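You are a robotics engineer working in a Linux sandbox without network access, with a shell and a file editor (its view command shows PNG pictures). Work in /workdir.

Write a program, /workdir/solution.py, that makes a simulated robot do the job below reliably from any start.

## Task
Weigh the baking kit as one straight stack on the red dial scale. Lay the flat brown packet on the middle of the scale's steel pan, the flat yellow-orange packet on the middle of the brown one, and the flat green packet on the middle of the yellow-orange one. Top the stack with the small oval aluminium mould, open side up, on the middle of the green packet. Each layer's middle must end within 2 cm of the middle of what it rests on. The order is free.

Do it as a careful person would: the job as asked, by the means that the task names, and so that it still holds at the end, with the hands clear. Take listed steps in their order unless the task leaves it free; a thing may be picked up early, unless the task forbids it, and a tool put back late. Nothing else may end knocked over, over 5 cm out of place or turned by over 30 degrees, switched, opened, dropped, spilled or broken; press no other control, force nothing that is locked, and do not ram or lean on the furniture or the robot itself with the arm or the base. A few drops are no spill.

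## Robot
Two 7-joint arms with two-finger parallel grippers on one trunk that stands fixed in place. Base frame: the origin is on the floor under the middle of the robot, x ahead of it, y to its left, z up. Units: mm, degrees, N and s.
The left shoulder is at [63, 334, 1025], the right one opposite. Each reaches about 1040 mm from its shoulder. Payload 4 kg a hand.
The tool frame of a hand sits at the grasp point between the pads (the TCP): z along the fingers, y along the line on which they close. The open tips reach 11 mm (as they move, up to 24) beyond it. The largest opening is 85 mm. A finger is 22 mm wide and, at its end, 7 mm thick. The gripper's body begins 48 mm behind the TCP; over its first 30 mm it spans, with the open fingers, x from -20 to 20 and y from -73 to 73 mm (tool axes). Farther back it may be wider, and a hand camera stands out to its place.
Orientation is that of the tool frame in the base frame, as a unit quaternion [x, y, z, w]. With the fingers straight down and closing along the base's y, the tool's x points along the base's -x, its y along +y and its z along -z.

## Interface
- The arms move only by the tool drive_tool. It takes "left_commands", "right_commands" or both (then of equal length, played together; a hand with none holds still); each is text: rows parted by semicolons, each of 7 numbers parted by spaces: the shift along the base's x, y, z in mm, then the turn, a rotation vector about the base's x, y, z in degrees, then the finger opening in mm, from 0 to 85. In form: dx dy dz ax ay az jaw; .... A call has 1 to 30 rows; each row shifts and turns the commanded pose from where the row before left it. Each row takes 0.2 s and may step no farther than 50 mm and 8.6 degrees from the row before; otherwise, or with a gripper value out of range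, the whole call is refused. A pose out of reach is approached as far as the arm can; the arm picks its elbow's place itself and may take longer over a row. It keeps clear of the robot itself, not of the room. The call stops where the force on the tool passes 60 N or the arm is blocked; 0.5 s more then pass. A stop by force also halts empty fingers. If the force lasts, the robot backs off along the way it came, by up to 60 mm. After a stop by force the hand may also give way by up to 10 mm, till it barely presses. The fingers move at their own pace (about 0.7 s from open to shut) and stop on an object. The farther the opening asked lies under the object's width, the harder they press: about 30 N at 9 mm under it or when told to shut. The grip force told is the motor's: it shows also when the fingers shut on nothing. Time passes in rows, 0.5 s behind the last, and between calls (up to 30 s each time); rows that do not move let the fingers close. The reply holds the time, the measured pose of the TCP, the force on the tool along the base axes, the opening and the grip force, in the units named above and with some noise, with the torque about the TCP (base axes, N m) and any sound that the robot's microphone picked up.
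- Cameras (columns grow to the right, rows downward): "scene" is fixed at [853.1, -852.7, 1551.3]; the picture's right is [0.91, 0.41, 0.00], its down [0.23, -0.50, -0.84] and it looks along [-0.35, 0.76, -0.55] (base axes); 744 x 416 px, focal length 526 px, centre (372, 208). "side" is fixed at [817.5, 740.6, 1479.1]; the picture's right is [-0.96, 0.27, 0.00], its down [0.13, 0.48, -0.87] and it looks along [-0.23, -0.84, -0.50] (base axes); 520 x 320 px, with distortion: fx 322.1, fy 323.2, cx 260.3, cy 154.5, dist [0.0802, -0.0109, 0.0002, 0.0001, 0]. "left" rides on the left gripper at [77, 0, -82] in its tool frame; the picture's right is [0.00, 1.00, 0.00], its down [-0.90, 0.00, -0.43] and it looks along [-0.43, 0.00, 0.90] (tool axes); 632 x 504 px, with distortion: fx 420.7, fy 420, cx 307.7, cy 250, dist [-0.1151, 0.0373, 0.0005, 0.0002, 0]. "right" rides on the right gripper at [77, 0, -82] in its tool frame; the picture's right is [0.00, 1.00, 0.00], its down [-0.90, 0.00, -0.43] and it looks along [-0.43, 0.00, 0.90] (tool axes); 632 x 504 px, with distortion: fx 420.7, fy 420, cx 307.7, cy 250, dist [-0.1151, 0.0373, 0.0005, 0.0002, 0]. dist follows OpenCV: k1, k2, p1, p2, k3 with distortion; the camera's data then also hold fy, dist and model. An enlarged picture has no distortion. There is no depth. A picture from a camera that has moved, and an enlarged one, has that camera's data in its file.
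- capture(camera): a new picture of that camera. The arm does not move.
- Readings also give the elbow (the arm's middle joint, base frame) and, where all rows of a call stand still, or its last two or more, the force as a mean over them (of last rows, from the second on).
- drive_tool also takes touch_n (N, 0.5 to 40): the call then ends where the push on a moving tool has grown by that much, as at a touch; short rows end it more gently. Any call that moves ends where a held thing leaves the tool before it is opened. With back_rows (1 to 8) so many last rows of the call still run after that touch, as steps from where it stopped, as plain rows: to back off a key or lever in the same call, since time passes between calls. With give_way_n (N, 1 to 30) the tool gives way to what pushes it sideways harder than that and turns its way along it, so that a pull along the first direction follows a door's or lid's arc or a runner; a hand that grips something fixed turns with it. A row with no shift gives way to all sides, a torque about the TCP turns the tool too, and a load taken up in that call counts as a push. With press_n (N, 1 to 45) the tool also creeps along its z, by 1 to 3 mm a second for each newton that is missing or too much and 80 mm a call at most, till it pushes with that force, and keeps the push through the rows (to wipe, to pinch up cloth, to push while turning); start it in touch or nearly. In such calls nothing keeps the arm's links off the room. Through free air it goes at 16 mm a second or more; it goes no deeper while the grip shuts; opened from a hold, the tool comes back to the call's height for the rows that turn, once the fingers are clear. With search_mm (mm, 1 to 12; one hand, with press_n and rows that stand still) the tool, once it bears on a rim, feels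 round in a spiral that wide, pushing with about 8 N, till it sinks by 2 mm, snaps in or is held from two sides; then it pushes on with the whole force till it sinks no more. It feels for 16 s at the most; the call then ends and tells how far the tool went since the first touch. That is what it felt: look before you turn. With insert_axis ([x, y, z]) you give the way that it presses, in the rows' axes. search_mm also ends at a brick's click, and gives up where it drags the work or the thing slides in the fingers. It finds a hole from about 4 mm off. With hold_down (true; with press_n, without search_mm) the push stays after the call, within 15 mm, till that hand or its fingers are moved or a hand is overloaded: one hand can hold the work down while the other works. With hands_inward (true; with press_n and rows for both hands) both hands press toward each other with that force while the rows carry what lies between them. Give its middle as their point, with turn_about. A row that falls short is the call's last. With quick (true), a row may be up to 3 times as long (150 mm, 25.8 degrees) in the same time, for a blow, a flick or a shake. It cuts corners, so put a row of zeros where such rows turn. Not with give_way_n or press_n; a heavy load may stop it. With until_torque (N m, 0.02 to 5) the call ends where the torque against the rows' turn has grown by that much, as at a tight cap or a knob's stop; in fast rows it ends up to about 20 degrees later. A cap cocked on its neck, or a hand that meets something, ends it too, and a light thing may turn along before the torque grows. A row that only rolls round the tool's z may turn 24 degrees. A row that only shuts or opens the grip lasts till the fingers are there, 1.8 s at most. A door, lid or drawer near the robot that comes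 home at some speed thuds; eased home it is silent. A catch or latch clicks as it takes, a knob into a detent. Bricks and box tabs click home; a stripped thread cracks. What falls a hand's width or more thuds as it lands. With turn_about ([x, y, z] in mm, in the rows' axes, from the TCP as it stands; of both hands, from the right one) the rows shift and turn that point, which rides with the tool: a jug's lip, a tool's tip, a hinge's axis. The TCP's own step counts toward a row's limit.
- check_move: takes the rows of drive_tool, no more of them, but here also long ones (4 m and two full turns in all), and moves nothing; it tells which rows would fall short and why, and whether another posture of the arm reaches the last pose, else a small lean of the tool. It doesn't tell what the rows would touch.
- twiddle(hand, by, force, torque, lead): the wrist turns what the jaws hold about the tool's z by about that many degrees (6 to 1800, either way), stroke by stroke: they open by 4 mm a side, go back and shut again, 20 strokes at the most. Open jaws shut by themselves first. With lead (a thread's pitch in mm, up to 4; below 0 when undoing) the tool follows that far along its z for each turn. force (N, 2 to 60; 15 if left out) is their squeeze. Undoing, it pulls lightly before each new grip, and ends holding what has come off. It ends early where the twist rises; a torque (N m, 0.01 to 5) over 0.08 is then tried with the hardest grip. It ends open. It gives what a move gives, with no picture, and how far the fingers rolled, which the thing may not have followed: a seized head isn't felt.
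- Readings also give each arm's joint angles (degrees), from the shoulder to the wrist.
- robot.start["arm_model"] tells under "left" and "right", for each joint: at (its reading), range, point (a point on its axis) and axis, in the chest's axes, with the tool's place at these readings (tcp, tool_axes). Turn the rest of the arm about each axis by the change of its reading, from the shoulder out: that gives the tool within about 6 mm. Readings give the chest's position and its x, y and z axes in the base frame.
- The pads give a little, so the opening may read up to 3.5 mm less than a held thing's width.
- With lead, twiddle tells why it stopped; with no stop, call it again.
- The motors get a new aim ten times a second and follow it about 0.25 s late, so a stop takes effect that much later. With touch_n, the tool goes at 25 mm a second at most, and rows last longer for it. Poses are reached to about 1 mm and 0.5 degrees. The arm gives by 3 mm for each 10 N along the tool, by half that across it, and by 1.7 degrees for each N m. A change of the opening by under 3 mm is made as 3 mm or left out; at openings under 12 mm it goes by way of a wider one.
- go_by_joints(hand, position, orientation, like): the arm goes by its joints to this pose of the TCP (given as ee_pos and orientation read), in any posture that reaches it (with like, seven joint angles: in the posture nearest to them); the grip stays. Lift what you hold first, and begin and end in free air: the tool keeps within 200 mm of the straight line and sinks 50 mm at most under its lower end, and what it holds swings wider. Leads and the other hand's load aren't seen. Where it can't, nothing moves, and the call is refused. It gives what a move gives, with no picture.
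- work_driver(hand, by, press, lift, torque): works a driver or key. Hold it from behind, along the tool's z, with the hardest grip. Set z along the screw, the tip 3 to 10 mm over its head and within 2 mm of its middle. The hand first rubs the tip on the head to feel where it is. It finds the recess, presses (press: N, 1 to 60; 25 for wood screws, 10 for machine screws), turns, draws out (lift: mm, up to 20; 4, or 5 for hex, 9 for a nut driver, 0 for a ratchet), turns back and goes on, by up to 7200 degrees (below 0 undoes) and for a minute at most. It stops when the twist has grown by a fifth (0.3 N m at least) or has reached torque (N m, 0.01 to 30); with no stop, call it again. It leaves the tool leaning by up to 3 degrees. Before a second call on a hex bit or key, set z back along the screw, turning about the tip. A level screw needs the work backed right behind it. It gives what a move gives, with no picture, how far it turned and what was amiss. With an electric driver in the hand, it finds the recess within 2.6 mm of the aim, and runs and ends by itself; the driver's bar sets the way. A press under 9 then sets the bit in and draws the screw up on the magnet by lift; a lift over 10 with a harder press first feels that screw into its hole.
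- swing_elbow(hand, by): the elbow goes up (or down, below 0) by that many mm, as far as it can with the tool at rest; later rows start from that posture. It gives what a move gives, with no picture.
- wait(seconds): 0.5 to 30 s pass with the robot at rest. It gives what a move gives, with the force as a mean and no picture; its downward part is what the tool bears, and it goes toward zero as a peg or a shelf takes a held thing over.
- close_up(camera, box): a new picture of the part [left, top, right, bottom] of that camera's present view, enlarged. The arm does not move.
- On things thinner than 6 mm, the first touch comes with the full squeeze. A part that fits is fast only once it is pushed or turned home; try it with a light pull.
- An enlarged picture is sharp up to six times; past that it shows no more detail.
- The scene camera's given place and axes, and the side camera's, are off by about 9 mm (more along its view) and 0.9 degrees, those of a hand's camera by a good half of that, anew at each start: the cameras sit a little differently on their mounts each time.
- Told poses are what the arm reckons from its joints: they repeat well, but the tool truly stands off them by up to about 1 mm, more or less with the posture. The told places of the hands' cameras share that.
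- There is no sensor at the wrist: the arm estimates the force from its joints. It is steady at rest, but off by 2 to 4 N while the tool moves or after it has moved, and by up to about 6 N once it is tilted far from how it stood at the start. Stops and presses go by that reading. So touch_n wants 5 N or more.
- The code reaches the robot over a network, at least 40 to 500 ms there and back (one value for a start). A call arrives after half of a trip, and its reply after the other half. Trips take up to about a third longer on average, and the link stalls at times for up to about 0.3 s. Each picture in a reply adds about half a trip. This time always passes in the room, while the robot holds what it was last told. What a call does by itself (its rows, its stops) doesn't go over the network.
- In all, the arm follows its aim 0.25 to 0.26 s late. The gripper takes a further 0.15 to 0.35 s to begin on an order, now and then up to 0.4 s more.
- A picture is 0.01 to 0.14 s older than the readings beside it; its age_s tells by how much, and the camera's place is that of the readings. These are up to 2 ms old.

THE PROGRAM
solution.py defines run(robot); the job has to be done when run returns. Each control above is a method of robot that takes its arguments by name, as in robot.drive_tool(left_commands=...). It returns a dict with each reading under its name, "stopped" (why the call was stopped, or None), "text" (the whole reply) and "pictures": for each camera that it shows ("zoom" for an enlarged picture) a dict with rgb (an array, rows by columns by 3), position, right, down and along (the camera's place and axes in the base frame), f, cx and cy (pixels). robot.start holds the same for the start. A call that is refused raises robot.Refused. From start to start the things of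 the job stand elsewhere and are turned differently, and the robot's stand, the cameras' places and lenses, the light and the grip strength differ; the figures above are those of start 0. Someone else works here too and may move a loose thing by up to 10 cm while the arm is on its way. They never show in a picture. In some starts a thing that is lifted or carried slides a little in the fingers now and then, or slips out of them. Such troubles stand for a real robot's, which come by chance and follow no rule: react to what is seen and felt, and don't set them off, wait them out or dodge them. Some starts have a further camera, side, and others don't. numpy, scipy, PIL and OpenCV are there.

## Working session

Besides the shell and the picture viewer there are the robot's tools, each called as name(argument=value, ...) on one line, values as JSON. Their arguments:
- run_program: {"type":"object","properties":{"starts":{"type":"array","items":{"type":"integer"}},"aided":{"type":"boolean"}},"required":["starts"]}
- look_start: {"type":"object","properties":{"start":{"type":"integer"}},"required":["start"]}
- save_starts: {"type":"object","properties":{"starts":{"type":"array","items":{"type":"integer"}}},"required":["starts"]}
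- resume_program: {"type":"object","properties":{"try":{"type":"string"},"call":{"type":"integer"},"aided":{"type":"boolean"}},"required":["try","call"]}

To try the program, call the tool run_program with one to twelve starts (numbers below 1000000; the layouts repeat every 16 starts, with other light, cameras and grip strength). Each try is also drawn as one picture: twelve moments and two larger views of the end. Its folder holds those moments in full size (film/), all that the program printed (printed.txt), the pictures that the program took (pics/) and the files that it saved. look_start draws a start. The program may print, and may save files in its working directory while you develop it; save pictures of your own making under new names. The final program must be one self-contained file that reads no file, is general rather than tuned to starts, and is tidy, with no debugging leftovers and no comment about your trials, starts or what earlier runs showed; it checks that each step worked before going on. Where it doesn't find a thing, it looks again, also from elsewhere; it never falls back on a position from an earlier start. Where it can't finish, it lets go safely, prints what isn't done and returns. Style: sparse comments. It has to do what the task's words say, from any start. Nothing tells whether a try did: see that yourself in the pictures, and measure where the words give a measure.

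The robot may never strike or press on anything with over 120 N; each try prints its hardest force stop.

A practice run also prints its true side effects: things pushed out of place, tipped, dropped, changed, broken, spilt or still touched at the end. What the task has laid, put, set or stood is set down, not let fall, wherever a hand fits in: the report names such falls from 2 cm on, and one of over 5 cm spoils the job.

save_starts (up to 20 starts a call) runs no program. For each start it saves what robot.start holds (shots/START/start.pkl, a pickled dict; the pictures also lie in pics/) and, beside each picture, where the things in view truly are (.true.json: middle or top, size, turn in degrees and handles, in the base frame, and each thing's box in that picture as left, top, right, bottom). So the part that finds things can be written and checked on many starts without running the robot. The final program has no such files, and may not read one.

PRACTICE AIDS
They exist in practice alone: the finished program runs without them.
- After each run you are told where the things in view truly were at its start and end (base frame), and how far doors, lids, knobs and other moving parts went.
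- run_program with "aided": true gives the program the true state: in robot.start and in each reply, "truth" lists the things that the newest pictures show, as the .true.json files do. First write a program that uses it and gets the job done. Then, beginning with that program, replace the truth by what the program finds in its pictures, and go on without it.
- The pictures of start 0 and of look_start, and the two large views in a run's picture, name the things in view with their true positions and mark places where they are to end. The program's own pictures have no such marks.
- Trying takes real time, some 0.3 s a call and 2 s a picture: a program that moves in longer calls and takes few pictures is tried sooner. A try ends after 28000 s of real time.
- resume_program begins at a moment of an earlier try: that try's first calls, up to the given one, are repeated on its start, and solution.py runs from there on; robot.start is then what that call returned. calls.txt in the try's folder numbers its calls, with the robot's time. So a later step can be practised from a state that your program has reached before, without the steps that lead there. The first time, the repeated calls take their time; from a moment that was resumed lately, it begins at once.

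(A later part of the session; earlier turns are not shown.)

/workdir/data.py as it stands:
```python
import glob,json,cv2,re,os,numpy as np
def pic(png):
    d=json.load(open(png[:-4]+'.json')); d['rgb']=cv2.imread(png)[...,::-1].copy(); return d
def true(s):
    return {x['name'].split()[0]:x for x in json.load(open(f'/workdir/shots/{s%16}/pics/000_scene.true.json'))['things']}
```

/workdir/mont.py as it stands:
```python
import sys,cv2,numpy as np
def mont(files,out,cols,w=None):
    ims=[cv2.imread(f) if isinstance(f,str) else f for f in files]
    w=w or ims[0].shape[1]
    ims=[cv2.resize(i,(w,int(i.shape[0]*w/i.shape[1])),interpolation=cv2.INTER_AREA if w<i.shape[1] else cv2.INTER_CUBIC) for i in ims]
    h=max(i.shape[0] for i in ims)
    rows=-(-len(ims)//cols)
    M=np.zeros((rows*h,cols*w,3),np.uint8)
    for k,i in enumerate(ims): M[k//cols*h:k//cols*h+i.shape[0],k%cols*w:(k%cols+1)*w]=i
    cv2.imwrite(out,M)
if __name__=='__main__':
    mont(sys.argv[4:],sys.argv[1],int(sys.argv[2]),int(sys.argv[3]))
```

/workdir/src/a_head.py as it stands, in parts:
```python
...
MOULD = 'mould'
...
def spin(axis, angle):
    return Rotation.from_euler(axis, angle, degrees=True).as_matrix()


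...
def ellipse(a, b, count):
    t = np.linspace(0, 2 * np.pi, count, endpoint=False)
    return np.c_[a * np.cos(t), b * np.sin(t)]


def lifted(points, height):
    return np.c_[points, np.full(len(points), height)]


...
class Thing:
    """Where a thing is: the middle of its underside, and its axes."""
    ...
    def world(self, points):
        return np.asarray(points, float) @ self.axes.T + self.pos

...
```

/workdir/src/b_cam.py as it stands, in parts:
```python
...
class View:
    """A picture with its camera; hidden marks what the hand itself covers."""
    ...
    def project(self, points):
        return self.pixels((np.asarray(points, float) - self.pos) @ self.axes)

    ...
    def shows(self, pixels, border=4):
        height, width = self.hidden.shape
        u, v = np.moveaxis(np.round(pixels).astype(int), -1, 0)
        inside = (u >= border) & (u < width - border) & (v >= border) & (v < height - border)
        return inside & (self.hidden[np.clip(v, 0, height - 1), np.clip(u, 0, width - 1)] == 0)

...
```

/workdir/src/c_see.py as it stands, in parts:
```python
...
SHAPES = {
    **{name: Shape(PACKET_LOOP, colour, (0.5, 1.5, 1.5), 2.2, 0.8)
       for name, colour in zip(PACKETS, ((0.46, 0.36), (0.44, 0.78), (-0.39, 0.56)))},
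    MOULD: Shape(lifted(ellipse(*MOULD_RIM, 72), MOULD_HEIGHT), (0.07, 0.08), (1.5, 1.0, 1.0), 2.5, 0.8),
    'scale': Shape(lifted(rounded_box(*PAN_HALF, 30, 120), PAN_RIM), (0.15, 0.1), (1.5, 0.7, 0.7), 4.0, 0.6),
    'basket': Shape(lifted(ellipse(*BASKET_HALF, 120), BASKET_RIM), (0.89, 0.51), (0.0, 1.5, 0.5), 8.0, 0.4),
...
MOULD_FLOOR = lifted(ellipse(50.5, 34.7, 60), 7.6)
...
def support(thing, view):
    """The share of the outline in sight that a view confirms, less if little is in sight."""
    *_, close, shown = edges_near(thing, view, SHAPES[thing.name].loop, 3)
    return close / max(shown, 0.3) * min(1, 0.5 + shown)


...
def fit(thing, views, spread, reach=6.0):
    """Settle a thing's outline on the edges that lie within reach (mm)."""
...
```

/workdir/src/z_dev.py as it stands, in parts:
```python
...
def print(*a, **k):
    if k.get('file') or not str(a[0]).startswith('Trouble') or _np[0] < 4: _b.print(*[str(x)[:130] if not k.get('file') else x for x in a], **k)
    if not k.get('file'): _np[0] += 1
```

run_program(starts=[48,49,50,53,57,59,62,63], aided=true)

```text
start 48: the program ran to its end; ended at 244 s after 170 calls; force stops 0; side effects: llanera mould was dropped, not set down; cornstarch packet was dropped, not set down; muscovado packet doesn't lie flat; cornstarch packet was let fall 23 cm into its place; picture: runs/013_start48/film.png
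truly, at the start (base frame, mm): cornstarch packet middle [514.0, -395.0, 886.0], turned 0.0 degrees; dial scale pan top [810.0, -250.0, 1080.0], turned -90.0 degrees; muscovado packet middle [652.0, -139.0, 886.0], turned 0.0 degrees; pandan packet middle [588.0, -32.0, 886.0], turned 0.0 degrees; llanera mould middle [801.0, 230.0, 916.0], turned 0.0 degrees
truly, at the end (base frame, mm): cornstarch packet middle [614.0, -300.0, 886.0], turned -134.0 degrees; dial scale pan top [810.0, -250.0, 1080.0], turned -90.0 degrees; muscovado packet middle [545.0, -311.0, 915.0], turned -134.0 degrees; pandan packet middle [599.0, -50.0, 886.0], turned -40.0 degrees; llanera mould middle [718.0, 201.0, 916.0], turned -3.0 degrees; scale pan middle [810.0, -250.0, 1081.0], slid to -0.0 (shut -3.0, open 24.0); rattan basket middle [801.0, 230.0, 933.0], turned -6.0 degrees; dial scale middle [807.0, -250.0, 962.0], turned -90.0 degrees
truly, parts that move: scale pan slides from -3 (shut) to 24 (open) mm: -0 at the start, -0 to -0 on the way, -0 at the end
collected 4

start 49: the program ran to its end; ended at 219 s after 151 calls; force stops 0; side effects: llanera mould tipped; llanera mould was dropped, not set down; picture: runs/013_start49/film.png
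truly, at the start (base frame, mm): cornstarch packet middle [628.0, -191.0, 886.0], turned 0.0 degrees; dial scale pan top [810.0, -200.0, 1080.0], turned -90.0 degrees; muscovado packet middle [542.0, -146.0, 886.0], turned 0.0 degrees; pandan packet middle [740.0, 70.0, 886.0], turned 0.0 degrees; llanera mould middle [740.0, 374.0, 916.0], turned 0.0 degrees
truly, at the end (base frame, mm): cornstarch packet middle [810.0, -199.0, 1086.0], turned -90.0 degrees; dial scale pan top [810.0, -200.0, 1079.0], turned -90.0 degrees; muscovado packet middle [810.0, -199.0, 1099.0], turned -90.0 degrees; pandan packet middle [810.0, -198.0, 1111.0], turned -89.0 degrees; llanera mould middle [711.0, -284.0, 920.0], turned -61.0 degrees; scale pan middle [810.0, -200.0, 1080.0], slid to 0.8 (shut -3.0, open 24.0); eucalyptus bunch middle [1021.0, 112.0, 1157.0], turned 1.0 degrees; rattan basket middle [740.0, 374.0, 933.0], turned -6.0 degrees; dial scale middle [807.0, -200.0, 962.0], turned -90.0 degrees
truly, parts that move: scale pan slides from -3 (shut) to 24 (open) mm: -0 at the start, -0 to 3.3 on the way, 0.8 at the end
collected 1

start 50: the program ran to its end; ended at 199 s after 125 calls; force stops 0; side effects: llanera mould was dropped, not set down; picture: runs/013_start50/film.png
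truly, at the start (base frame, mm): cornstarch packet middle [662.0, -149.0, 886.0], turned 0.0 degrees; dial scale pan top [810.0, -250.0, 1080.0], turned -90.0 degrees; muscovado packet middle [504.0, -124.0, 886.0], turned 0.0 degrees; pandan packet middle [539.0, 96.0, 886.0], turned 0.0 degrees; llanera mould middle [740.0, 357.0, 916.0], turned 0.0 degrees
truly, at the end (base frame, mm): cornstarch packet middle [810.0, -249.0, 1086.0], turned -91.0 degrees; dial scale pan top [810.0, -250.0, 1079.0], turned -90.0 degrees; muscovado packet middle [810.0, -249.0, 1099.0], turned -91.0 degrees; pandan packet middle [810.0, -249.0, 1111.0], turned -91.0 degrees; llanera mould middle [754.0, 301.0, 916.0], turned 14.0 degrees; scale pan middle [810.0, -250.0, 1080.0], slid to 0.8 (shut -3.0, open 24.0); eucalyptus bunch middle [1021.0, 95.0, 1157.0], turned 1.0 degrees; dial scale middle [807.0, -250.0, 962.0], turned -90.0 degrees; rattan basket middle [740.0, 357.0, 933.0], turned -6.0 degrees
truly, parts that move: scale pan slides from -3 (shut) to 24 (open) mm: -0 at the start, -0 to 4.3 on the way, 0.8 at the end
collected 1

start 53: the program ran to its end; ended at 278 s after 178 calls; force stops 0; side effects: none; picture: runs/013_start53/film.png
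truly, at the start (base frame, mm): cornstarch packet middle [644.0, -299.0, 886.0], turned 0.0 degrees; dial scale pan top [810.0, -300.0, 1080.0], turned -90.0 degrees; muscovado packet middle [519.0, -343.0, 886.0], turned 0.0 degrees; pandan packet middle [686.0, -96.0, 886.0], turned 0.0 degrees; llanera mould middle [771.0, 180.0, 916.0], turned 0.0 degrees
truly, at the end (base frame, mm): cornstarch packet middle [810.0, -299.0, 1086.0], turned 90.0 degrees; dial scale pan top [810.0, -300.0, 1079.0], turned -90.0 degrees; muscovado packet middle [809.0, -297.0, 1099.0], turned 90.0 degrees; pandan packet middle [808.0, -297.0, 1111.0], turned -91.0 degrees; llanera mould middle [647.0, -92.0, 898.0], turned -8.0 degrees; scale pan middle [810.0, -300.0, 1080.0], slid to 0.8 (shut -3.0, open 24.0); ribbed canister middle [706.0, 660.0, 1004.0], turned 0.0 degrees; ribbed canister middle [811.0, 660.0, 1004.0], turned 0.0 degrees; dial scale middle [807.0, -300.0, 962.0], turned -90.0 degrees; wooden kitchen sign middle [927.0, 465.0, 1083.0], turned -10.0 degrees; turf mat middle [781.0, 430.0, 886.0], turned 0.0 degrees; eucalyptus bunch middle [1052.0, -82.0, 1157.0], turned 1.0 degrees
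truly, parts that move: scale pan slides from -3 (shut) to 24 (open) mm: -0 at the start, -0 to 3.6 on the way, 0.8 at the end
collected 1

start 57: the program ran to its end; ended at 504 s after 350 calls; force stops 0; side effects: cornstarch packet was dropped, not set down; cornstarch packet doesn't lie flat; muscovado packet doesn't lie flat; cornstarch packet was let fall 19 cm into its place; picture: runs/013_start57/film.png
truly, at the start (base frame, mm): cornstarch packet middle [571.0, -338.0, 886.0], turned 0.0 degrees; dial scale pan top [810.0, -200.0, 1080.0], turned -90.0 degrees; muscovado packet middle [497.0, -168.0, 886.0], turned 0.0 degrees; pandan packet middle [661.0, -47.0, 886.0], turned 0.0 degrees; llanera mould middle [740.0, 386.0, 916.0], turned 0.0 degrees
truly, at the end (base frame, mm): cornstarch packet middle [678.0, -119.0, 894.0], turned 163.0 degrees; dial scale pan top [810.0, -200.0, 1080.0], turned -90.0 degrees; muscovado packet middle [696.0, -44.0, 897.0], turned -94.0 degrees; pandan packet middle [661.0, -47.0, 886.0], turned 0.0 degrees; llanera mould middle [740.0, 386.0, 916.0], turned 0.0 degrees; rattan basket middle [740.0, 386.0, 933.0], turned -6.0 degrees; scale pan middle [810.0, -200.0, 1081.0], slid to -0.0 (shut -3.0, open 24.0); turf mat middle [750.0, 636.0, 886.0], turned 0.0 degrees; wooden kitchen sign middle [896.0, 671.0, 1083.0], turned -10.0 degrees; dial scale middle [807.0, -200.0, 962.0], turned -90.0 degrees
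truly, parts that move: scale pan slides from -3 (shut) to 24 (open) mm: -0 at the start, -0 to -0 on the way, -0 at the end

start 59: the program ran to its end; ended at 277 s after 182 calls; force stops 0; side effects: llanera mould was dropped, not set down; picture: runs/013_start59/film.png
truly, at the start (base frame, mm): cornstarch packet middle [754.0, -376.0, 886.0], turned 0.0 degrees; dial scale pan top [810.0, -200.0, 1080.0], turned -90.0 degrees; muscovado packet middle [496.0, -218.0, 886.0], turned 0.0 degrees; pandan packet middle [552.0, 47.0, 886.0], turned 0.0 degrees; llanera mould middle [771.0, 280.0, 916.0], turned 0.0 degrees
truly, at the end (base frame, mm): cornstarch packet middle [810.0, -199.0, 1087.0], turned 90.0 degrees; dial scale pan top [810.0, -200.0, 1079.0], turned -90.0 degrees; muscovado packet middle [809.0, -200.0, 1099.0], turned -90.0 degrees; pandan packet middle [570.0, 12.0, 886.0], turned -23.0 degrees; llanera mould middle [593.0, 166.0, 910.0], turned -20.0 degrees; scale pan middle [810.0, -200.0, 1080.0], slid to 0.5 (shut -3.0, open 24.0); rattan basket middle [772.0, 282.0, 933.0], turned -7.0 degrees; dial scale middle [807.0, -200.0, 962.0], turned -90.0 degrees; eucalyptus bunch middle [1052.0, 18.0, 1157.0], turned 1.0 degrees
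truly, parts that move: scale pan slides from -3 (shut) to 24 (open) mm: -0 at the start, -0 to 3.5 on the way, 0.5 at the end
collected 2

start 62: the program ran to its end; ended at 344 s after 216 calls; force stops 0; side effects: pandan packet was dropped, not set down; cornstarch packet doesn't lie flat; muscovado packet doesn't lie flat; cornstarch packet was let fall 2 cm into its place; picture: runs/013_start62/film.png
truly, at the start (base frame, mm): cornstarch packet middle [499.0, -438.0, 886.0], turned 0.0 degrees; dial scale pan top [810.0, -250.0, 1080.0], turned -90.0 degrees; muscovado packet middle [557.0, -220.0, 886.0], turned 0.0 degrees; pandan packet middle [645.0, -41.0, 886.0], turned 0.0 degrees; llanera mould middle [800.0, 230.0, 916.0], turned 0.0 degrees; scale pan middle [810.0, -250.0, 1081.0], slid to -0.0 (shut -3.0, open 24.0)
truly, at the end (base frame, mm): cornstarch packet middle [741.0, -223.0, 1097.0], turned 104.0 degrees; dial scale pan top [810.0, -250.0, 1079.0], turned -90.0 degrees; muscovado packet middle [800.0, -238.0, 1096.0], turned -106.0 degrees; pandan packet middle [859.0, -256.0, 1103.0], turned -75.0 degrees; llanera mould middle [797.0, -249.0, 1130.0], turned -14.0 degrees; scale pan middle [810.0, -250.0, 1079.0], slid to 1.2 (shut -3.0, open 24.0); dial scale middle [807.0, -250.0, 962.0], turned -90.0 degrees; ribbed canister middle [735.0, 710.0, 1004.0], turned 0.0 degrees; turf mat middle [810.0, 480.0, 886.0], turned 0.0 degrees; ribbed canister middle [840.0, 710.0, 1004.0], turned 0.0 degrees; wooden kitchen sign middle [956.0, 515.0, 1083.0], turned -10.0 degrees
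truly, parts that move: scale pan slides from -3 (shut) to 24 (open) mm: -0 at the start, -0 to 1.2 on the way, 1.2 at the end
collected 4

start 63: the program ran to its end; ended at 213 s after 125 calls; force stops 0; side effects: none; picture: runs/013_start63/film.png
truly, at the start (base frame, mm): cornstarch packet middle [537.0, -248.0, 886.0], turned 0.0 degrees; dial scale pan top [810.0, -300.0, 1080.0], turned -90.0 degrees; muscovado packet middle [615.0, -251.0, 886.0], turned 0.0 degrees; pandan packet middle [665.0, 36.0, 886.0], turned 0.0 degrees; llanera mould middle [740.0, 305.0, 916.0], turned 0.0 degrees
truly, at the end (base frame, mm): cornstarch packet middle [810.0, -300.0, 1086.0], turned -90.0 degrees; dial scale pan top [810.0, -300.0, 1079.0], turned -90.0 degrees; muscovado packet middle [811.0, -299.0, 1099.0], turned 90.0 degrees; pandan packet middle [810.0, -300.0, 1111.0], turned -90.0 degrees; llanera mould middle [684.0, 260.0, 916.0], turned -23.0 degrees; scale pan middle [810.0, -300.0, 1080.0], slid to 0.8 (shut -3.0, open 24.0); dial scale middle [807.0, -300.0, 962.0], turned -90.0 degrees; eucalyptus bunch middle [1021.0, 43.0, 1157.0], turned 1.0 degrees; rattan basket middle [740.0, 305.0, 933.0], turned -6.0 degrees
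truly, parts that move: scale pan slides from -3 (shut) to 24 (open) mm: -0 at the start, -0 to 3.5 on the way, 0.8 at the end
collected 1
```

```bash
cd /workdir; grep -h LANDED runs/013*/log.txt | cut -c1-150; cat > drops.py <<'EOF'
from looks import *
def drops(pattern='*'):
    for d in sorted(glob.glob(f'/workdir/runs/{pattern}')):
        try: R=pickle.load(open(d+'/drops.pkl','rb'))
        except FileNotFoundError: continue
        P=sorted((f for f in glob.glob(d+'/pics/*.png') if not f.split('/')[-1].startswith('000')),key=lambda f:int(f.split('/')[-1].split('_')[0]))
        for r in R:
            r['run']=d.split('/')[-1]; r['files']=[P[c-1] for c,h in r['caps']]
            r['views']=lambda r=r:[View(pic(f),h,85,*r['corr'][h]) for f,(c,h) in zip(r['files'],r['caps'])]
            r['things']={n:Thing(n,*t) for n,t in r['things'].items()}
            yield r
def crop(v,c,size=190):
    px=v.project(np.array(c,float)); s=int(v.focal[0]*95/np.linalg.norm(v.pos-c))
    if not v.shows(px[None])[0]: return np.zeros((size,size,3),np.uint8)
    return cv2.resize(cv2.getRectSubPix(v.rgb[...,::-1].copy(),(2*s,2*s),tuple(map(float,px))),(size,size),interpolation=cv2.INTER_AREA)
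if __name__=='__main__':
    rows=[]
    for r in drops(sys.argv[1]):
        T=r['truth']
        if not T or not 5<T['tilt']<175 and not (r['name']==MOULD and T['tilt']>5): continue
        print(r['run'],r['name'],T['centre'],T['tilt'])
        ims=[c for c in (crop(v,T['centre']) for v in r['views']()) if c.any()][:7]
        rows.append(np.hstack(ims+[np.zeros_like(ims[0])]*(7-len(ims))))
    cv2.imwrite('/workdir/v/a.png',np.vstack(rows))
EOF
python3 drops.py '013*'
```

```text
[67] LANDED brown packet rim {'centre': [613.0, -299.0, 886.0], 'tilt': 0, 'yaw': -134.0}
[101] LANDED yellow packet natural {'centre': [545.0, -311.0, 915.0], 'tilt': 97, 'yaw': -134.0}
[136] LANDED green packet natural {'centre': [599.0, -50.0, 886.0], 'tilt': 0, 'yaw': -40.0}
[170] LANDED mould basket {'centre': [718.0, 201.0, 916.0], 'tilt': 0, 'yaw': -3.0}
[151] LANDED mould rim {'centre': [711.0, -284.0, 920.0], 'tilt': 61, 'yaw': -61.0}
[125] LANDED mould basket {'centre': [754.0, 301.0, 916.0], 'tilt': 0, 'yaw': 14.0}
[178] LANDED mould natural {'centre': [647.0, -92.0, 898.0], 'tilt': 0, 'yaw': -8.0}
[80] LANDED brown packet rim {'centre': [685.0, -102.0, 896.0], 'tilt': 11, 'yaw': 155.0}
[112] LANDED yellow packet packet {'centre': [696.0, -44.0, 897.0], 'tilt': 14, 'yaw': -94.0}
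[143] LANDED green packet natural {'centre': [570.0, 12.0, 886.0], 'tilt': 0, 'yaw': -23.0}
[182] LANDED mould mat {'centre': [593.0, 166.0, 910.0], 'tilt': 0, 'yaw': -20.0}
[67] LANDED brown packet rim {'centre': [741.0, -223.0, 1098.0], 'tilt': 14, 'yaw': 104.0}
[108] LANDED yellow packet rim {'centre': [804.0, -239.0, 1096.0], 'tilt': 13, 'yaw': -106.0}
[149] LANDED green packet packet {'centre': [855.0, -253.0, 1103.0], 'tilt': 4, 'yaw': -76.0}
[216] LANDED mould stack {'centre': [797.0, -249.0, 1130.0], 'tilt': 5, 'yaw': -14.0}
[125] LANDED mould basket {'centre': [684.0, 260.0, 916.0], 'tilt': 0, 'yaw': -23.0}
013_start48 yellow packet [545.0, -311.0, 915.0] 97
013_start49 mould [711.0, -284.0, 920.0] 61
013_start57 brown packet [685.0, -102.0, 896.0] 11
013_start57 yellow packet [696.0, -44.0, 897.0] 14
013_start62 brown packet [741.0, -223.0, 1098.0] 14
013_start62 yellow packet [804.0, -239.0, 1096.0] 13
```

View /workdir/v/a.png

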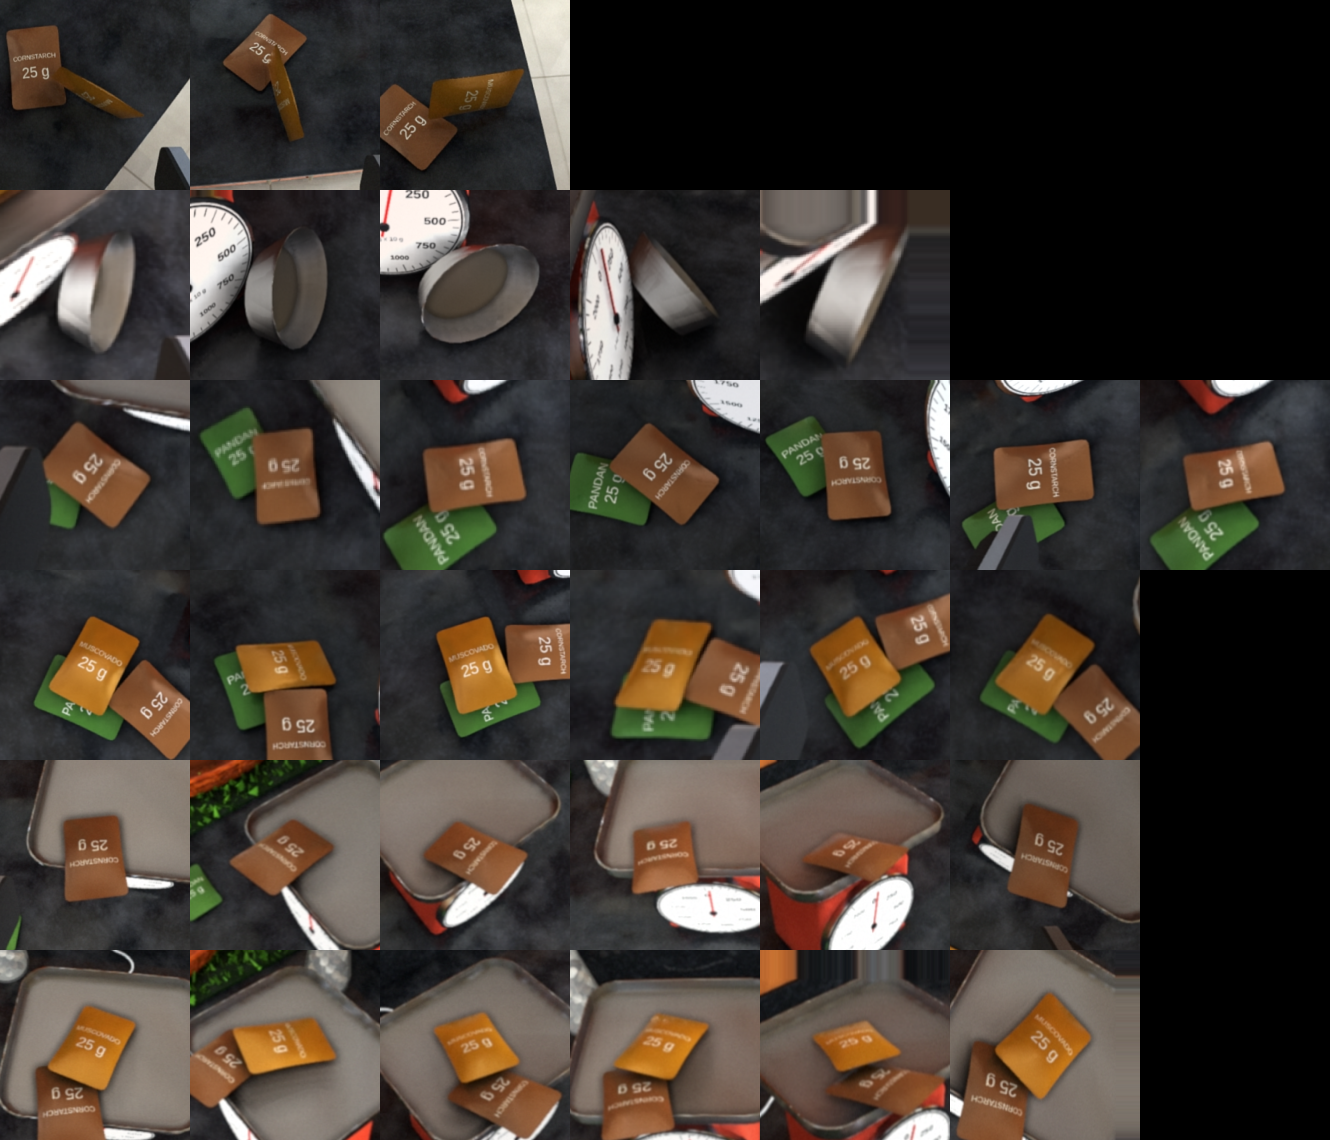

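```bash
cd /workdir && cat > t_base.py <<'EOF'
from drops import *
# overlay the model on the tilted mould, from a hand-made guess
r=[r for r in drops('013_start49')][0]; V=r['views']()
import itertools
best=None
c=np.array(r['truth']['centre'])
for az in range(0,360,20):
  for yaw in range(0,180,30):
    A=spin('z',az)@spin('x',61)@spin('z',yaw)
    t=Thing(MOULD,c-A[:,2]*18.5,A); s=sum(support(t,v) for v in V[:6])
    if best is None or s>best[0]: best=(s,t,az,yaw)
print(best[0],best[2:])
t=fit(best[1],V[:6],np.array([10,10,10,10,10,20.]),8); print(t.score,t.world((0,0,18.5)),t.lean,[round(support(t,v),2) for v in V])
ims=[]
for v in V:
    px=v.project(c)
    if not v.shows(px[None])[0]: continue
    s=int(v.focal[0]*85/np.linalg.norm(v.pos-c)); k=440/(2*s)
    im=cv2.resize(cv2.getRectSubPix(v.rgb[...,::-1].copy(),(2*s,2*s),tuple(map(float,px))),(440,440),interpolation=cv2.INTER_CUBIC)
    for loop,col in ((SHAPES[MOULD].loop,(0,255,0)),(MOULD_FLOOR,(255,128,0)),(lifted(ellipse(54,36.5,48),1),(0,0,255))):
        for p in (v.project(t.world(loop))-px)*k+220: cv2.circle(im,tuple(int(x) for x in p),1,col,-1)
    ims.append(im)
from mont import mont
mont(ims[:6],'v/a.png',3)
EOF
python3 t_base.py
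```

```text
1.625 (300, 0)
1.0 [ 708.3 -283.4  917.7] 60.888708946812784 [np.float64(0.92), np.float64(0.99), np.float64(1.0), np.float64(0.89), np.float64(0.0), np.float64(0.0), np.float64(0.91)]
```

View /workdir/v/a.png

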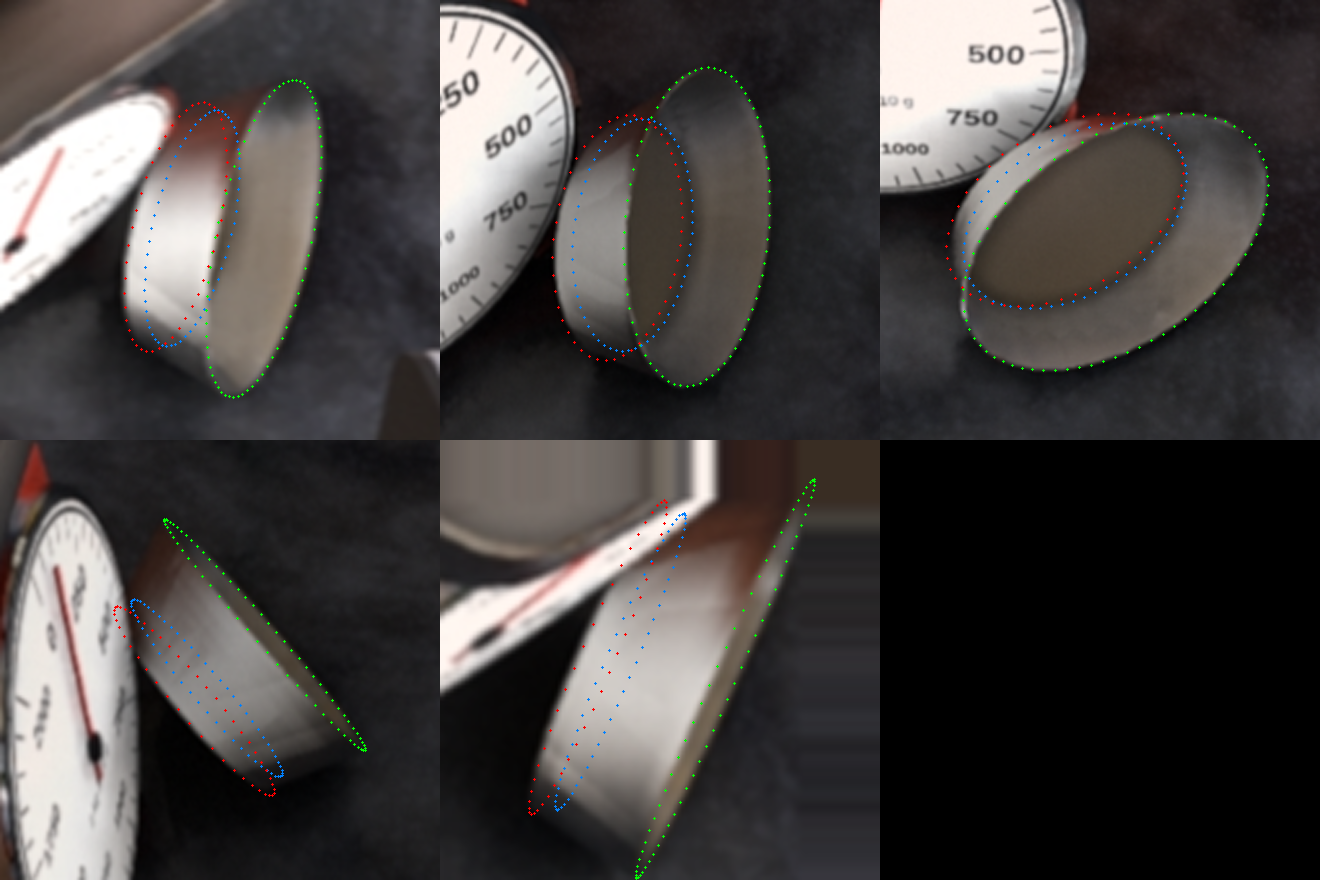

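```bash
cd /workdir && ./mk.sh && wc -l src/*.py && cat mk.sh && cat src/a_head.py src/b_cam.py
```

```text
  165 src/a_head.py
  153 src/b_cam.py
  208 src/c_see.py
  299 src/d_plan.py
  465 src/e_job.py
   72 src/y_collect.py
   74 src/z_dev.py
 1436 total
#!/bin/sh
cd /workdir
if [ "$1" = final ]; then cat src/[a-e]_*.py > solution.py; else cat src/[a-e]_*.py src/z_dev.py > solution.py; fi
python3 -m py_compile solution.py
"""Stack three packets and the oval mould on the pan of the dial scale."""
import contextlib
import heapq
import itertools
import math
from dataclasses import dataclass, replace

import cv2
import numpy as np
from scipy.optimize import least_squares
from scipy.spatial.transform import Rotation

HANDS = ('right', 'left')
SIDE = {'right': -1, 'left': 1}
PACKETS = ('brown packet', 'yellow packet', 'green packet')
MOULD = 'mould'
LAYERS = PACKETS + (MOULD,)

# Sizes of the things, in mm and degrees.
PACKET_WIDTH, PACKET_HEIGHT = 55.0, 12.4
MOULD_RIM, MOULD_BASE, MOULD_HEIGHT = (65.8, 45.5), (54.0, 36.5), 37.0
PAN_HALF, PAN_FLOOR, PAN_RIM = (84.4, 99.6), 200.0, 215.0
BASKET_HALF, BASKET_RIM, BASKET_FLOOR = (184.0, 112.0), 70.0, 18.0

# The arm: shoulder to elbow, elbow to wrist, wrist to TCP.
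UPPER_ARM, FOREARM, TOOL = 420.8, 314.3, 309.5
SHOULDER = np.array([63.0, 334.0, 0.0])
READY_JOINTS = [0, 20, 0, 90, 0, 50, 0]


class Trouble(Exception):
    """A step did not work; the job looks again and tries anew."""


# ---------------------------------------------------------------- geometry

def wrap(angle, period=360.0):
    return (angle + period / 2) % period - period / 2


def direction(angle):
    return np.array([math.cos(math.radians(angle)), math.sin(math.radians(angle)), 0.0])


def spin(axis, angle):
    return Rotation.from_euler(axis, angle, degrees=True).as_matrix()


def turned(rotation_vector):
    return Rotation.from_rotvec(rotation_vector, degrees=True).as_matrix()


def axes_of(pose):
    """Tool axes of poses [x, y, z, heading, tilt, roll].

    The fingers lean by tilt from straight down toward heading, with the camera on top,
    and the whole is rolled about the heading.
    """
    h, t, r = np.moveaxis(np.radians(np.asarray(pose, float)[..., 3:]), -1, 0)
    zero = np.zeros_like(h)
    ahead = np.stack([np.cos(h), np.sin(h), zero], -1)
    level = np.stack([-np.sin(h), np.cos(h), zero], -1)
    up = np.array([0, 0, 1.0]) * np.cos(r)[..., None] - level * np.sin(r)[..., None]
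    x = ahead * np.cos(t)[..., None] + up * np.sin(t)[..., None]
    z = ahead * np.sin(t)[..., None] - up * np.cos(t)[..., None]
    return np.stack([x, np.cross(z, x), z], -1)


def tip_reach(opening):
    """How far the fingertips lie beyond the TCP; they advance as the jaws close."""
    return 11 + 57.15 * (np.sqrt(1 - (opening / 114.3 - 0.092) ** 2) - 0.758)


def tip_corner(opening, tilt):
    """How far the lowest corner of a tilted fingertip lies ahead of the TCP, and how far below it."""
    sin, cos = math.sin(math.radians(tilt)), math.cos(math.radians(tilt))
    return tip_reach(opening) * sin - 11 * cos, tip_reach(opening) * cos + 11 * sin


def rounded_box(a, b, radius, count):
    t = np.radians(np.linspace(0, 90, 12))
    arc = np.c_[a - radius + radius * np.cos(t), b - radius + radius * np.sin(t)]
    loop = np.vstack([arc, arc[::-1] * (-1, 1), -arc, arc[::-1] * (1, -1), arc[:1]])
    run = np.r_[0, np.cumsum(np.linalg.norm(np.diff(loop, axis=0), axis=1))]
    at = np.linspace(0, run[-1], count, endpoint=False)
    return np.c_[np.interp(at, run, loop[:, 0]), np.interp(at, run, loop[:, 1])]


def ellipse(a, b, count):
    t = np.linspace(0, 2 * np.pi, count, endpoint=False)
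    return np.c_[a * np.cos(t), b * np.sin(t)]


def lifted(points, height):
    return np.c_[points, np.full(len(points), height)]


@dataclass
class Thing:
    """Where a thing is: the middle of its underside, and its axes."""
    name: str
    pos: np.ndarray
    axes: np.ndarray
    score: float = 1.0

    @property
    def yaw(self):
        return math.degrees(math.atan2(self.axes[1, 0], self.axes[0, 0]))

    @property
    def lean(self):
        return math.degrees(math.acos(np.clip(self.axes[2, 2], -1, 1)))

    def world(self, points):
        return np.asarray(points, float) @ self.axes.T + self.pos

    def away(self, other):
        return float(np.linalg.norm(self.pos[:2] - other.pos[:2]))


def flat(name, pos, yaw, score=1.0):
    return Thing(name, np.array(pos, float), spin('z', yaw), score)


def pose_of(pos, axes):
    x, y, z = axes.T
    ahead = np.cross((0, 0, 1.0), y)
    angles = math.atan2(ahead[1], ahead[0]), math.atan2(z @ ahead, x @ ahead), math.asin(np.clip(-y[2], -1, 1))
    return np.r_[pos, np.degrees(angles)]


def in_tool(thing, pose):
    axes = axes_of(pose)
    return replace(thing, pos=(thing.pos - pose[:3]) @ axes, axes=axes.T @ thing.axes)


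def in_room(held, pose):
    axes = axes_of(pose)
    return replace(held, pos=pose[:3] + axes @ held.pos, axes=axes @ held.axes)


def placed(local, pos, yaw):
    """Poses that are given relative to a level thing, once that thing lies at pos and yaw."""
    pose = np.array(local, float)
    pose[..., :3] = pose[..., :3] @ spin('z', yaw).T + pos
    pose[..., 3] = wrap(pose[..., 3] + yaw)
    return pose


def raised(pose, height):
    return pose + (0, 0, height, 0, 0, 0)


def backed(pose, distance):
    """Up from a pose, leaning the way that the fingers are rolled."""
    level = np.array(pose, float)
    level[..., 4] = 0
    return pose - distance * np.concatenate([axes_of(level)[..., 2], np.zeros_like(level[..., 3:])], -1)


def between(start, end, pace):
    """Poses along a straight move, at most pace mm and pace / 5 degrees apart."""
    change = end - start
    turn = math.hypot(abs(change[3]) + abs(change[5]), change[4])
    return np.linspace(start, end, 1 + max(1, math.ceil(max(np.linalg.norm(change[:3]), 5 * turn) / pace)))


# ---------------------------------------------------------------- cameras

GLOW = 20.0  # added to every colour value, so that grain in the dark makes no edges


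class View:
    """A picture with its camera; hidden marks what the hand itself covers."""

    def __init__(self, picture, hand, opening=85.0, error=np.zeros(6), gains=np.ones(3)):
        self.hand = hand
        self.rgb = np.ascontiguousarray(picture['rgb'], dtype=np.uint8)
        u, _, vt = np.linalg.svd(np.column_stack([picture[k] for k in ('right', 'down', 'along')]))
        self.told = np.array(picture['position'], float), u @ vt
        self.focal = np.array([picture['f'], picture.get('fy') or picture['f']], float)
        self.centre = np.array([picture['cx'], picture['cy']], float)
        self.dist = np.zeros(5) if picture.get('dist') is None else np.array(picture['dist'], float)
        self.hidden = np.zeros(self.rgb.shape[:2], np.uint8)
        self.hide_fingers(opening)
        self.correct(error, gains)

    def correct(self, error, gains):
        """Apply a shift and a turn in the camera's own axes to its told place, and gains to its colours."""
        pos, axes = self.told
        self.pos, self.axes = pos + axes @ error[:3], axes @ turned(error[3:])
        self.soft = cv2.GaussianBlur(self.rgb * np.float32(gains), (0, 0), 0.8) + GLOW
        self.tone = opponent(np.log(self.soft))

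    def pixels(self, local):
        x, y = np.moveaxis(local[..., :2] / np.maximum(local[..., 2:], 1e-3), -1, 0)
        k1, k2, p1, p2, k3 = self.dist
        r2 = x * x + y * y
        gain = 1 + np.minimum(r2, 1.5) * (k1 + np.minimum(r2, 1.5) * (k2 + np.minimum(r2, 1.5) * k3))
        bent = np.stack([x * gain + 2 * p1 * x * y + p2 * (r2 + 2 * x * x),
                         y * gain + p1 * (r2 + 2 * y * y) + 2 * p2 * x * y], -1)
        return np.clip(bent * self.focal + self.centre, -5000, 5000)

    def project(self, points):
        return self.pixels((np.asarray(points, float) - self.pos) @ self.axes)

    def local_rays(self, pixels):
        matrix = np.array([[self.focal[0], 0, self.centre[0]], [0, self.focal[1], self.centre[1]], [0, 0, 1]])
        xy = cv2.undistortPoints(np.asarray(pixels, float).reshape(-1, 1, 2), matrix, self.dist)
        rays = lifted(xy.reshape(-1, 2), 1.0)
        return rays / np.linalg.norm(rays, axis=1, keepdims=True)

    def shows(self, pixels, border=4):
        height, width = self.hidden.shape
        u, v = np.moveaxis(np.round(pixels).astype(int), -1, 0)
        inside = (u >= border) & (u < width - border) & (v >= border) & (v < height - border)
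        return inside & (self.hidden[np.clip(v, 0, height - 1), np.clip(u, 0, width - 1)] == 0)

    def hide(self, pixels, margin=10):
        hull = cv2.convexHull(np.round(pixels).astype(np.int32))
        cv2.fillConvexPoly(self.hidden, hull, 1)
        cv2.polylines(self.hidden, [hull], True, 1, 2 * margin)

    def hide_fingers(self, opening):
        mount = np.array([[0, 1, 0], [-0.902, 0, -0.432], [-0.432, 0, 0.902]])
        tip, half = tip_reach(opening), opening / 2
        parts = [((-12, 12), (half - 2, half + 12), (tip - 38, tip + 1)),
                 ((-17, 17), (half - 1, half + 32), (tip - 62, tip - 36))]
        for side, (xs, ys, zs) in itertools.product((-1, 1), parts):
            corners = np.array(list(itertools.product(xs, ys, zs))) * (1, side, 1)
            self.hide(self.pixels((corners - (77, 0, -82)) @ mount.T), 16)


def opponent(rgb):
    """Brightness and two colour channels."""
    red, green, blue = np.moveaxis(rgb, -1, 0)
    return np.stack([(red + green + blue) / 3, red - green, 0.7 * (green - blue)], -1)


def sample(image, pixels):
    where = np.asarray(pixels, np.float32)
    return cv2.remap(image, where[..., 0], where[..., 1], cv2.INTER_LINEAR, borderMode=cv2.BORDER_REPLICATE)


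def white_balance(views):
    """Gains that make the commonest colour, which is the counter's, a dark neutral grey."""
    small = [cv2.resize(view.rgb, None, fx=1 / 8, fy=1 / 8, interpolation=cv2.INTER_AREA) for view in views]
    colours = np.log(np.vstack(small).reshape(-1, 3) + 1.0)
    colours = colours[colours.max(1) < math.log(235)]
    chroma = colours[:, ::2] - colours[:, 1:2]
    counts, *edges = np.histogram2d(*chroma.T, bins=41, range=[(-0.82, 0.82)] * 2)
    peak = np.unravel_index(cv2.GaussianBlur(counts, (0, 0), 1.5).argmax(), counts.shape)
    grey = colours[np.linalg.norm(chroma - [edge[k] + 0.02 for edge, k in zip(edges, peak)], axis=1) < 0.15]
    light = grey.mean(1, keepdims=True)
    return 32 / np.exp(np.percentile(light, 35) + np.median(grey - light, 0))


def crossing(origin_a, ray_a, origin_b, ray_b):
    """Where pairs of rays come closest, and the angle by which they miss."""
    normal = np.cross(ray_a, ray_b)
    size = np.maximum((normal ** 2).sum(1), 1e-9)
    gap = origin_b - origin_a
    reach_a = (np.cross(gap, ray_b) * normal).sum(1) / size
    reach_b = (np.cross(gap, ray_a) * normal).sum(1) / size
    miss = (gap * normal).sum(1) / np.sqrt(size) / np.maximum(np.hypot(reach_a, reach_b), 1)
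    return origin_a + ray_a * reach_a[:, None], miss, np.minimum(reach_a, reach_b)


def calibrate(views):
    """Find a hand camera's mounting error from features that its views share, and their places."""
    sift, matcher = cv2.SIFT_create(2500, contrastThreshold=0.03), cv2.BFMatcher()
    features = []
    for view in views:
        grey = cv2.createCLAHE(2.0, (4, 4)).apply(cv2.cvtColor(view.rgb, cv2.COLOR_RGB2GRAY))
        features.append(sift.detectAndCompute(grey, 1 - view.hidden))
    index, rays = [], []
    for i, j in itertools.combinations(range(len(views)), 2):
        (keys_i, desc_i), (keys_j, desc_j) = features[i], features[j]
        if min(len(keys_i), len(keys_j)) < 2:
            continue
        good = [a for a, b in matcher.knnMatch(desc_i, desc_j, k=2) if a.distance < 0.78 * b.distance]
        good = sorted(good, key=lambda m: m.distance)[:200]
        if good:
            index += [(i, j)] * len(good)
            rays.append(np.stack([views[i].local_rays([keys_i[m.queryIdx].pt for m in good]),
                                  views[j].local_rays([keys_j[m.trainIdx].pt for m in good])], 1))
    if len(index) < 30:
        return np.zeros(6), np.zeros((0, 3))
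    index, rays = np.array(index), np.vstack(rays)
    told_pos, told_axes = (np.array([v.told[k] for v in views]) for k in (0, 1))
    spread = np.vstack([[3.5] * 3 + [0.35] * 3] + [[0.4] * 3 + [0.05] * 3] * len(views))

    def meet(x):
        errors = x.reshape(-1, 6) * spread
        errors = errors[0] + errors[1:]
        pos = told_pos + np.einsum('vij,vj->vi', told_axes, errors[:, :3])
        axes = told_axes @ turned(errors[:, 3:])
        world = np.einsum('nkij,nkj->nki', axes[index], rays)
        return crossing(pos[index[:, 0]], world[:, 0], pos[index[:, 1]], world[:, 1])

    x = np.zeros(spread.size)
    for gate, scale in ((0.035, 0.01), (0.012, 0.003), (0.004, 0.0012), (0.003, 0.001)):
        _, miss, reach = meet(x)
        keep = (abs(miss) < gate) & (reach > 120) & (reach < 1800)
        weight = keep / np.sqrt(1 + (miss / scale) ** 2) / 0.0015
        x = least_squares(lambda x: np.r_[meet(x)[1] * weight, x], x, max_nfev=8).x
    return x[:6] * spread[0], meet(x)[0][keep]


def counter_height(points):
    """The lowest level at working height on which many features lie."""
    heights = points[(points[:, 0] > 350) & (points[:, 2] > 500), 2]
    if len(heights) < 20:
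        return None
    levels = np.arange(heights.min(), heights.max() + 1)
    count = np.array([(abs(heights - z) < 4).sum() for z in levels])
    first = levels[np.argmax(count > 0.4 * count.max())]
    return float(np.median(heights[abs(heights - first - 3) < 7]))
```

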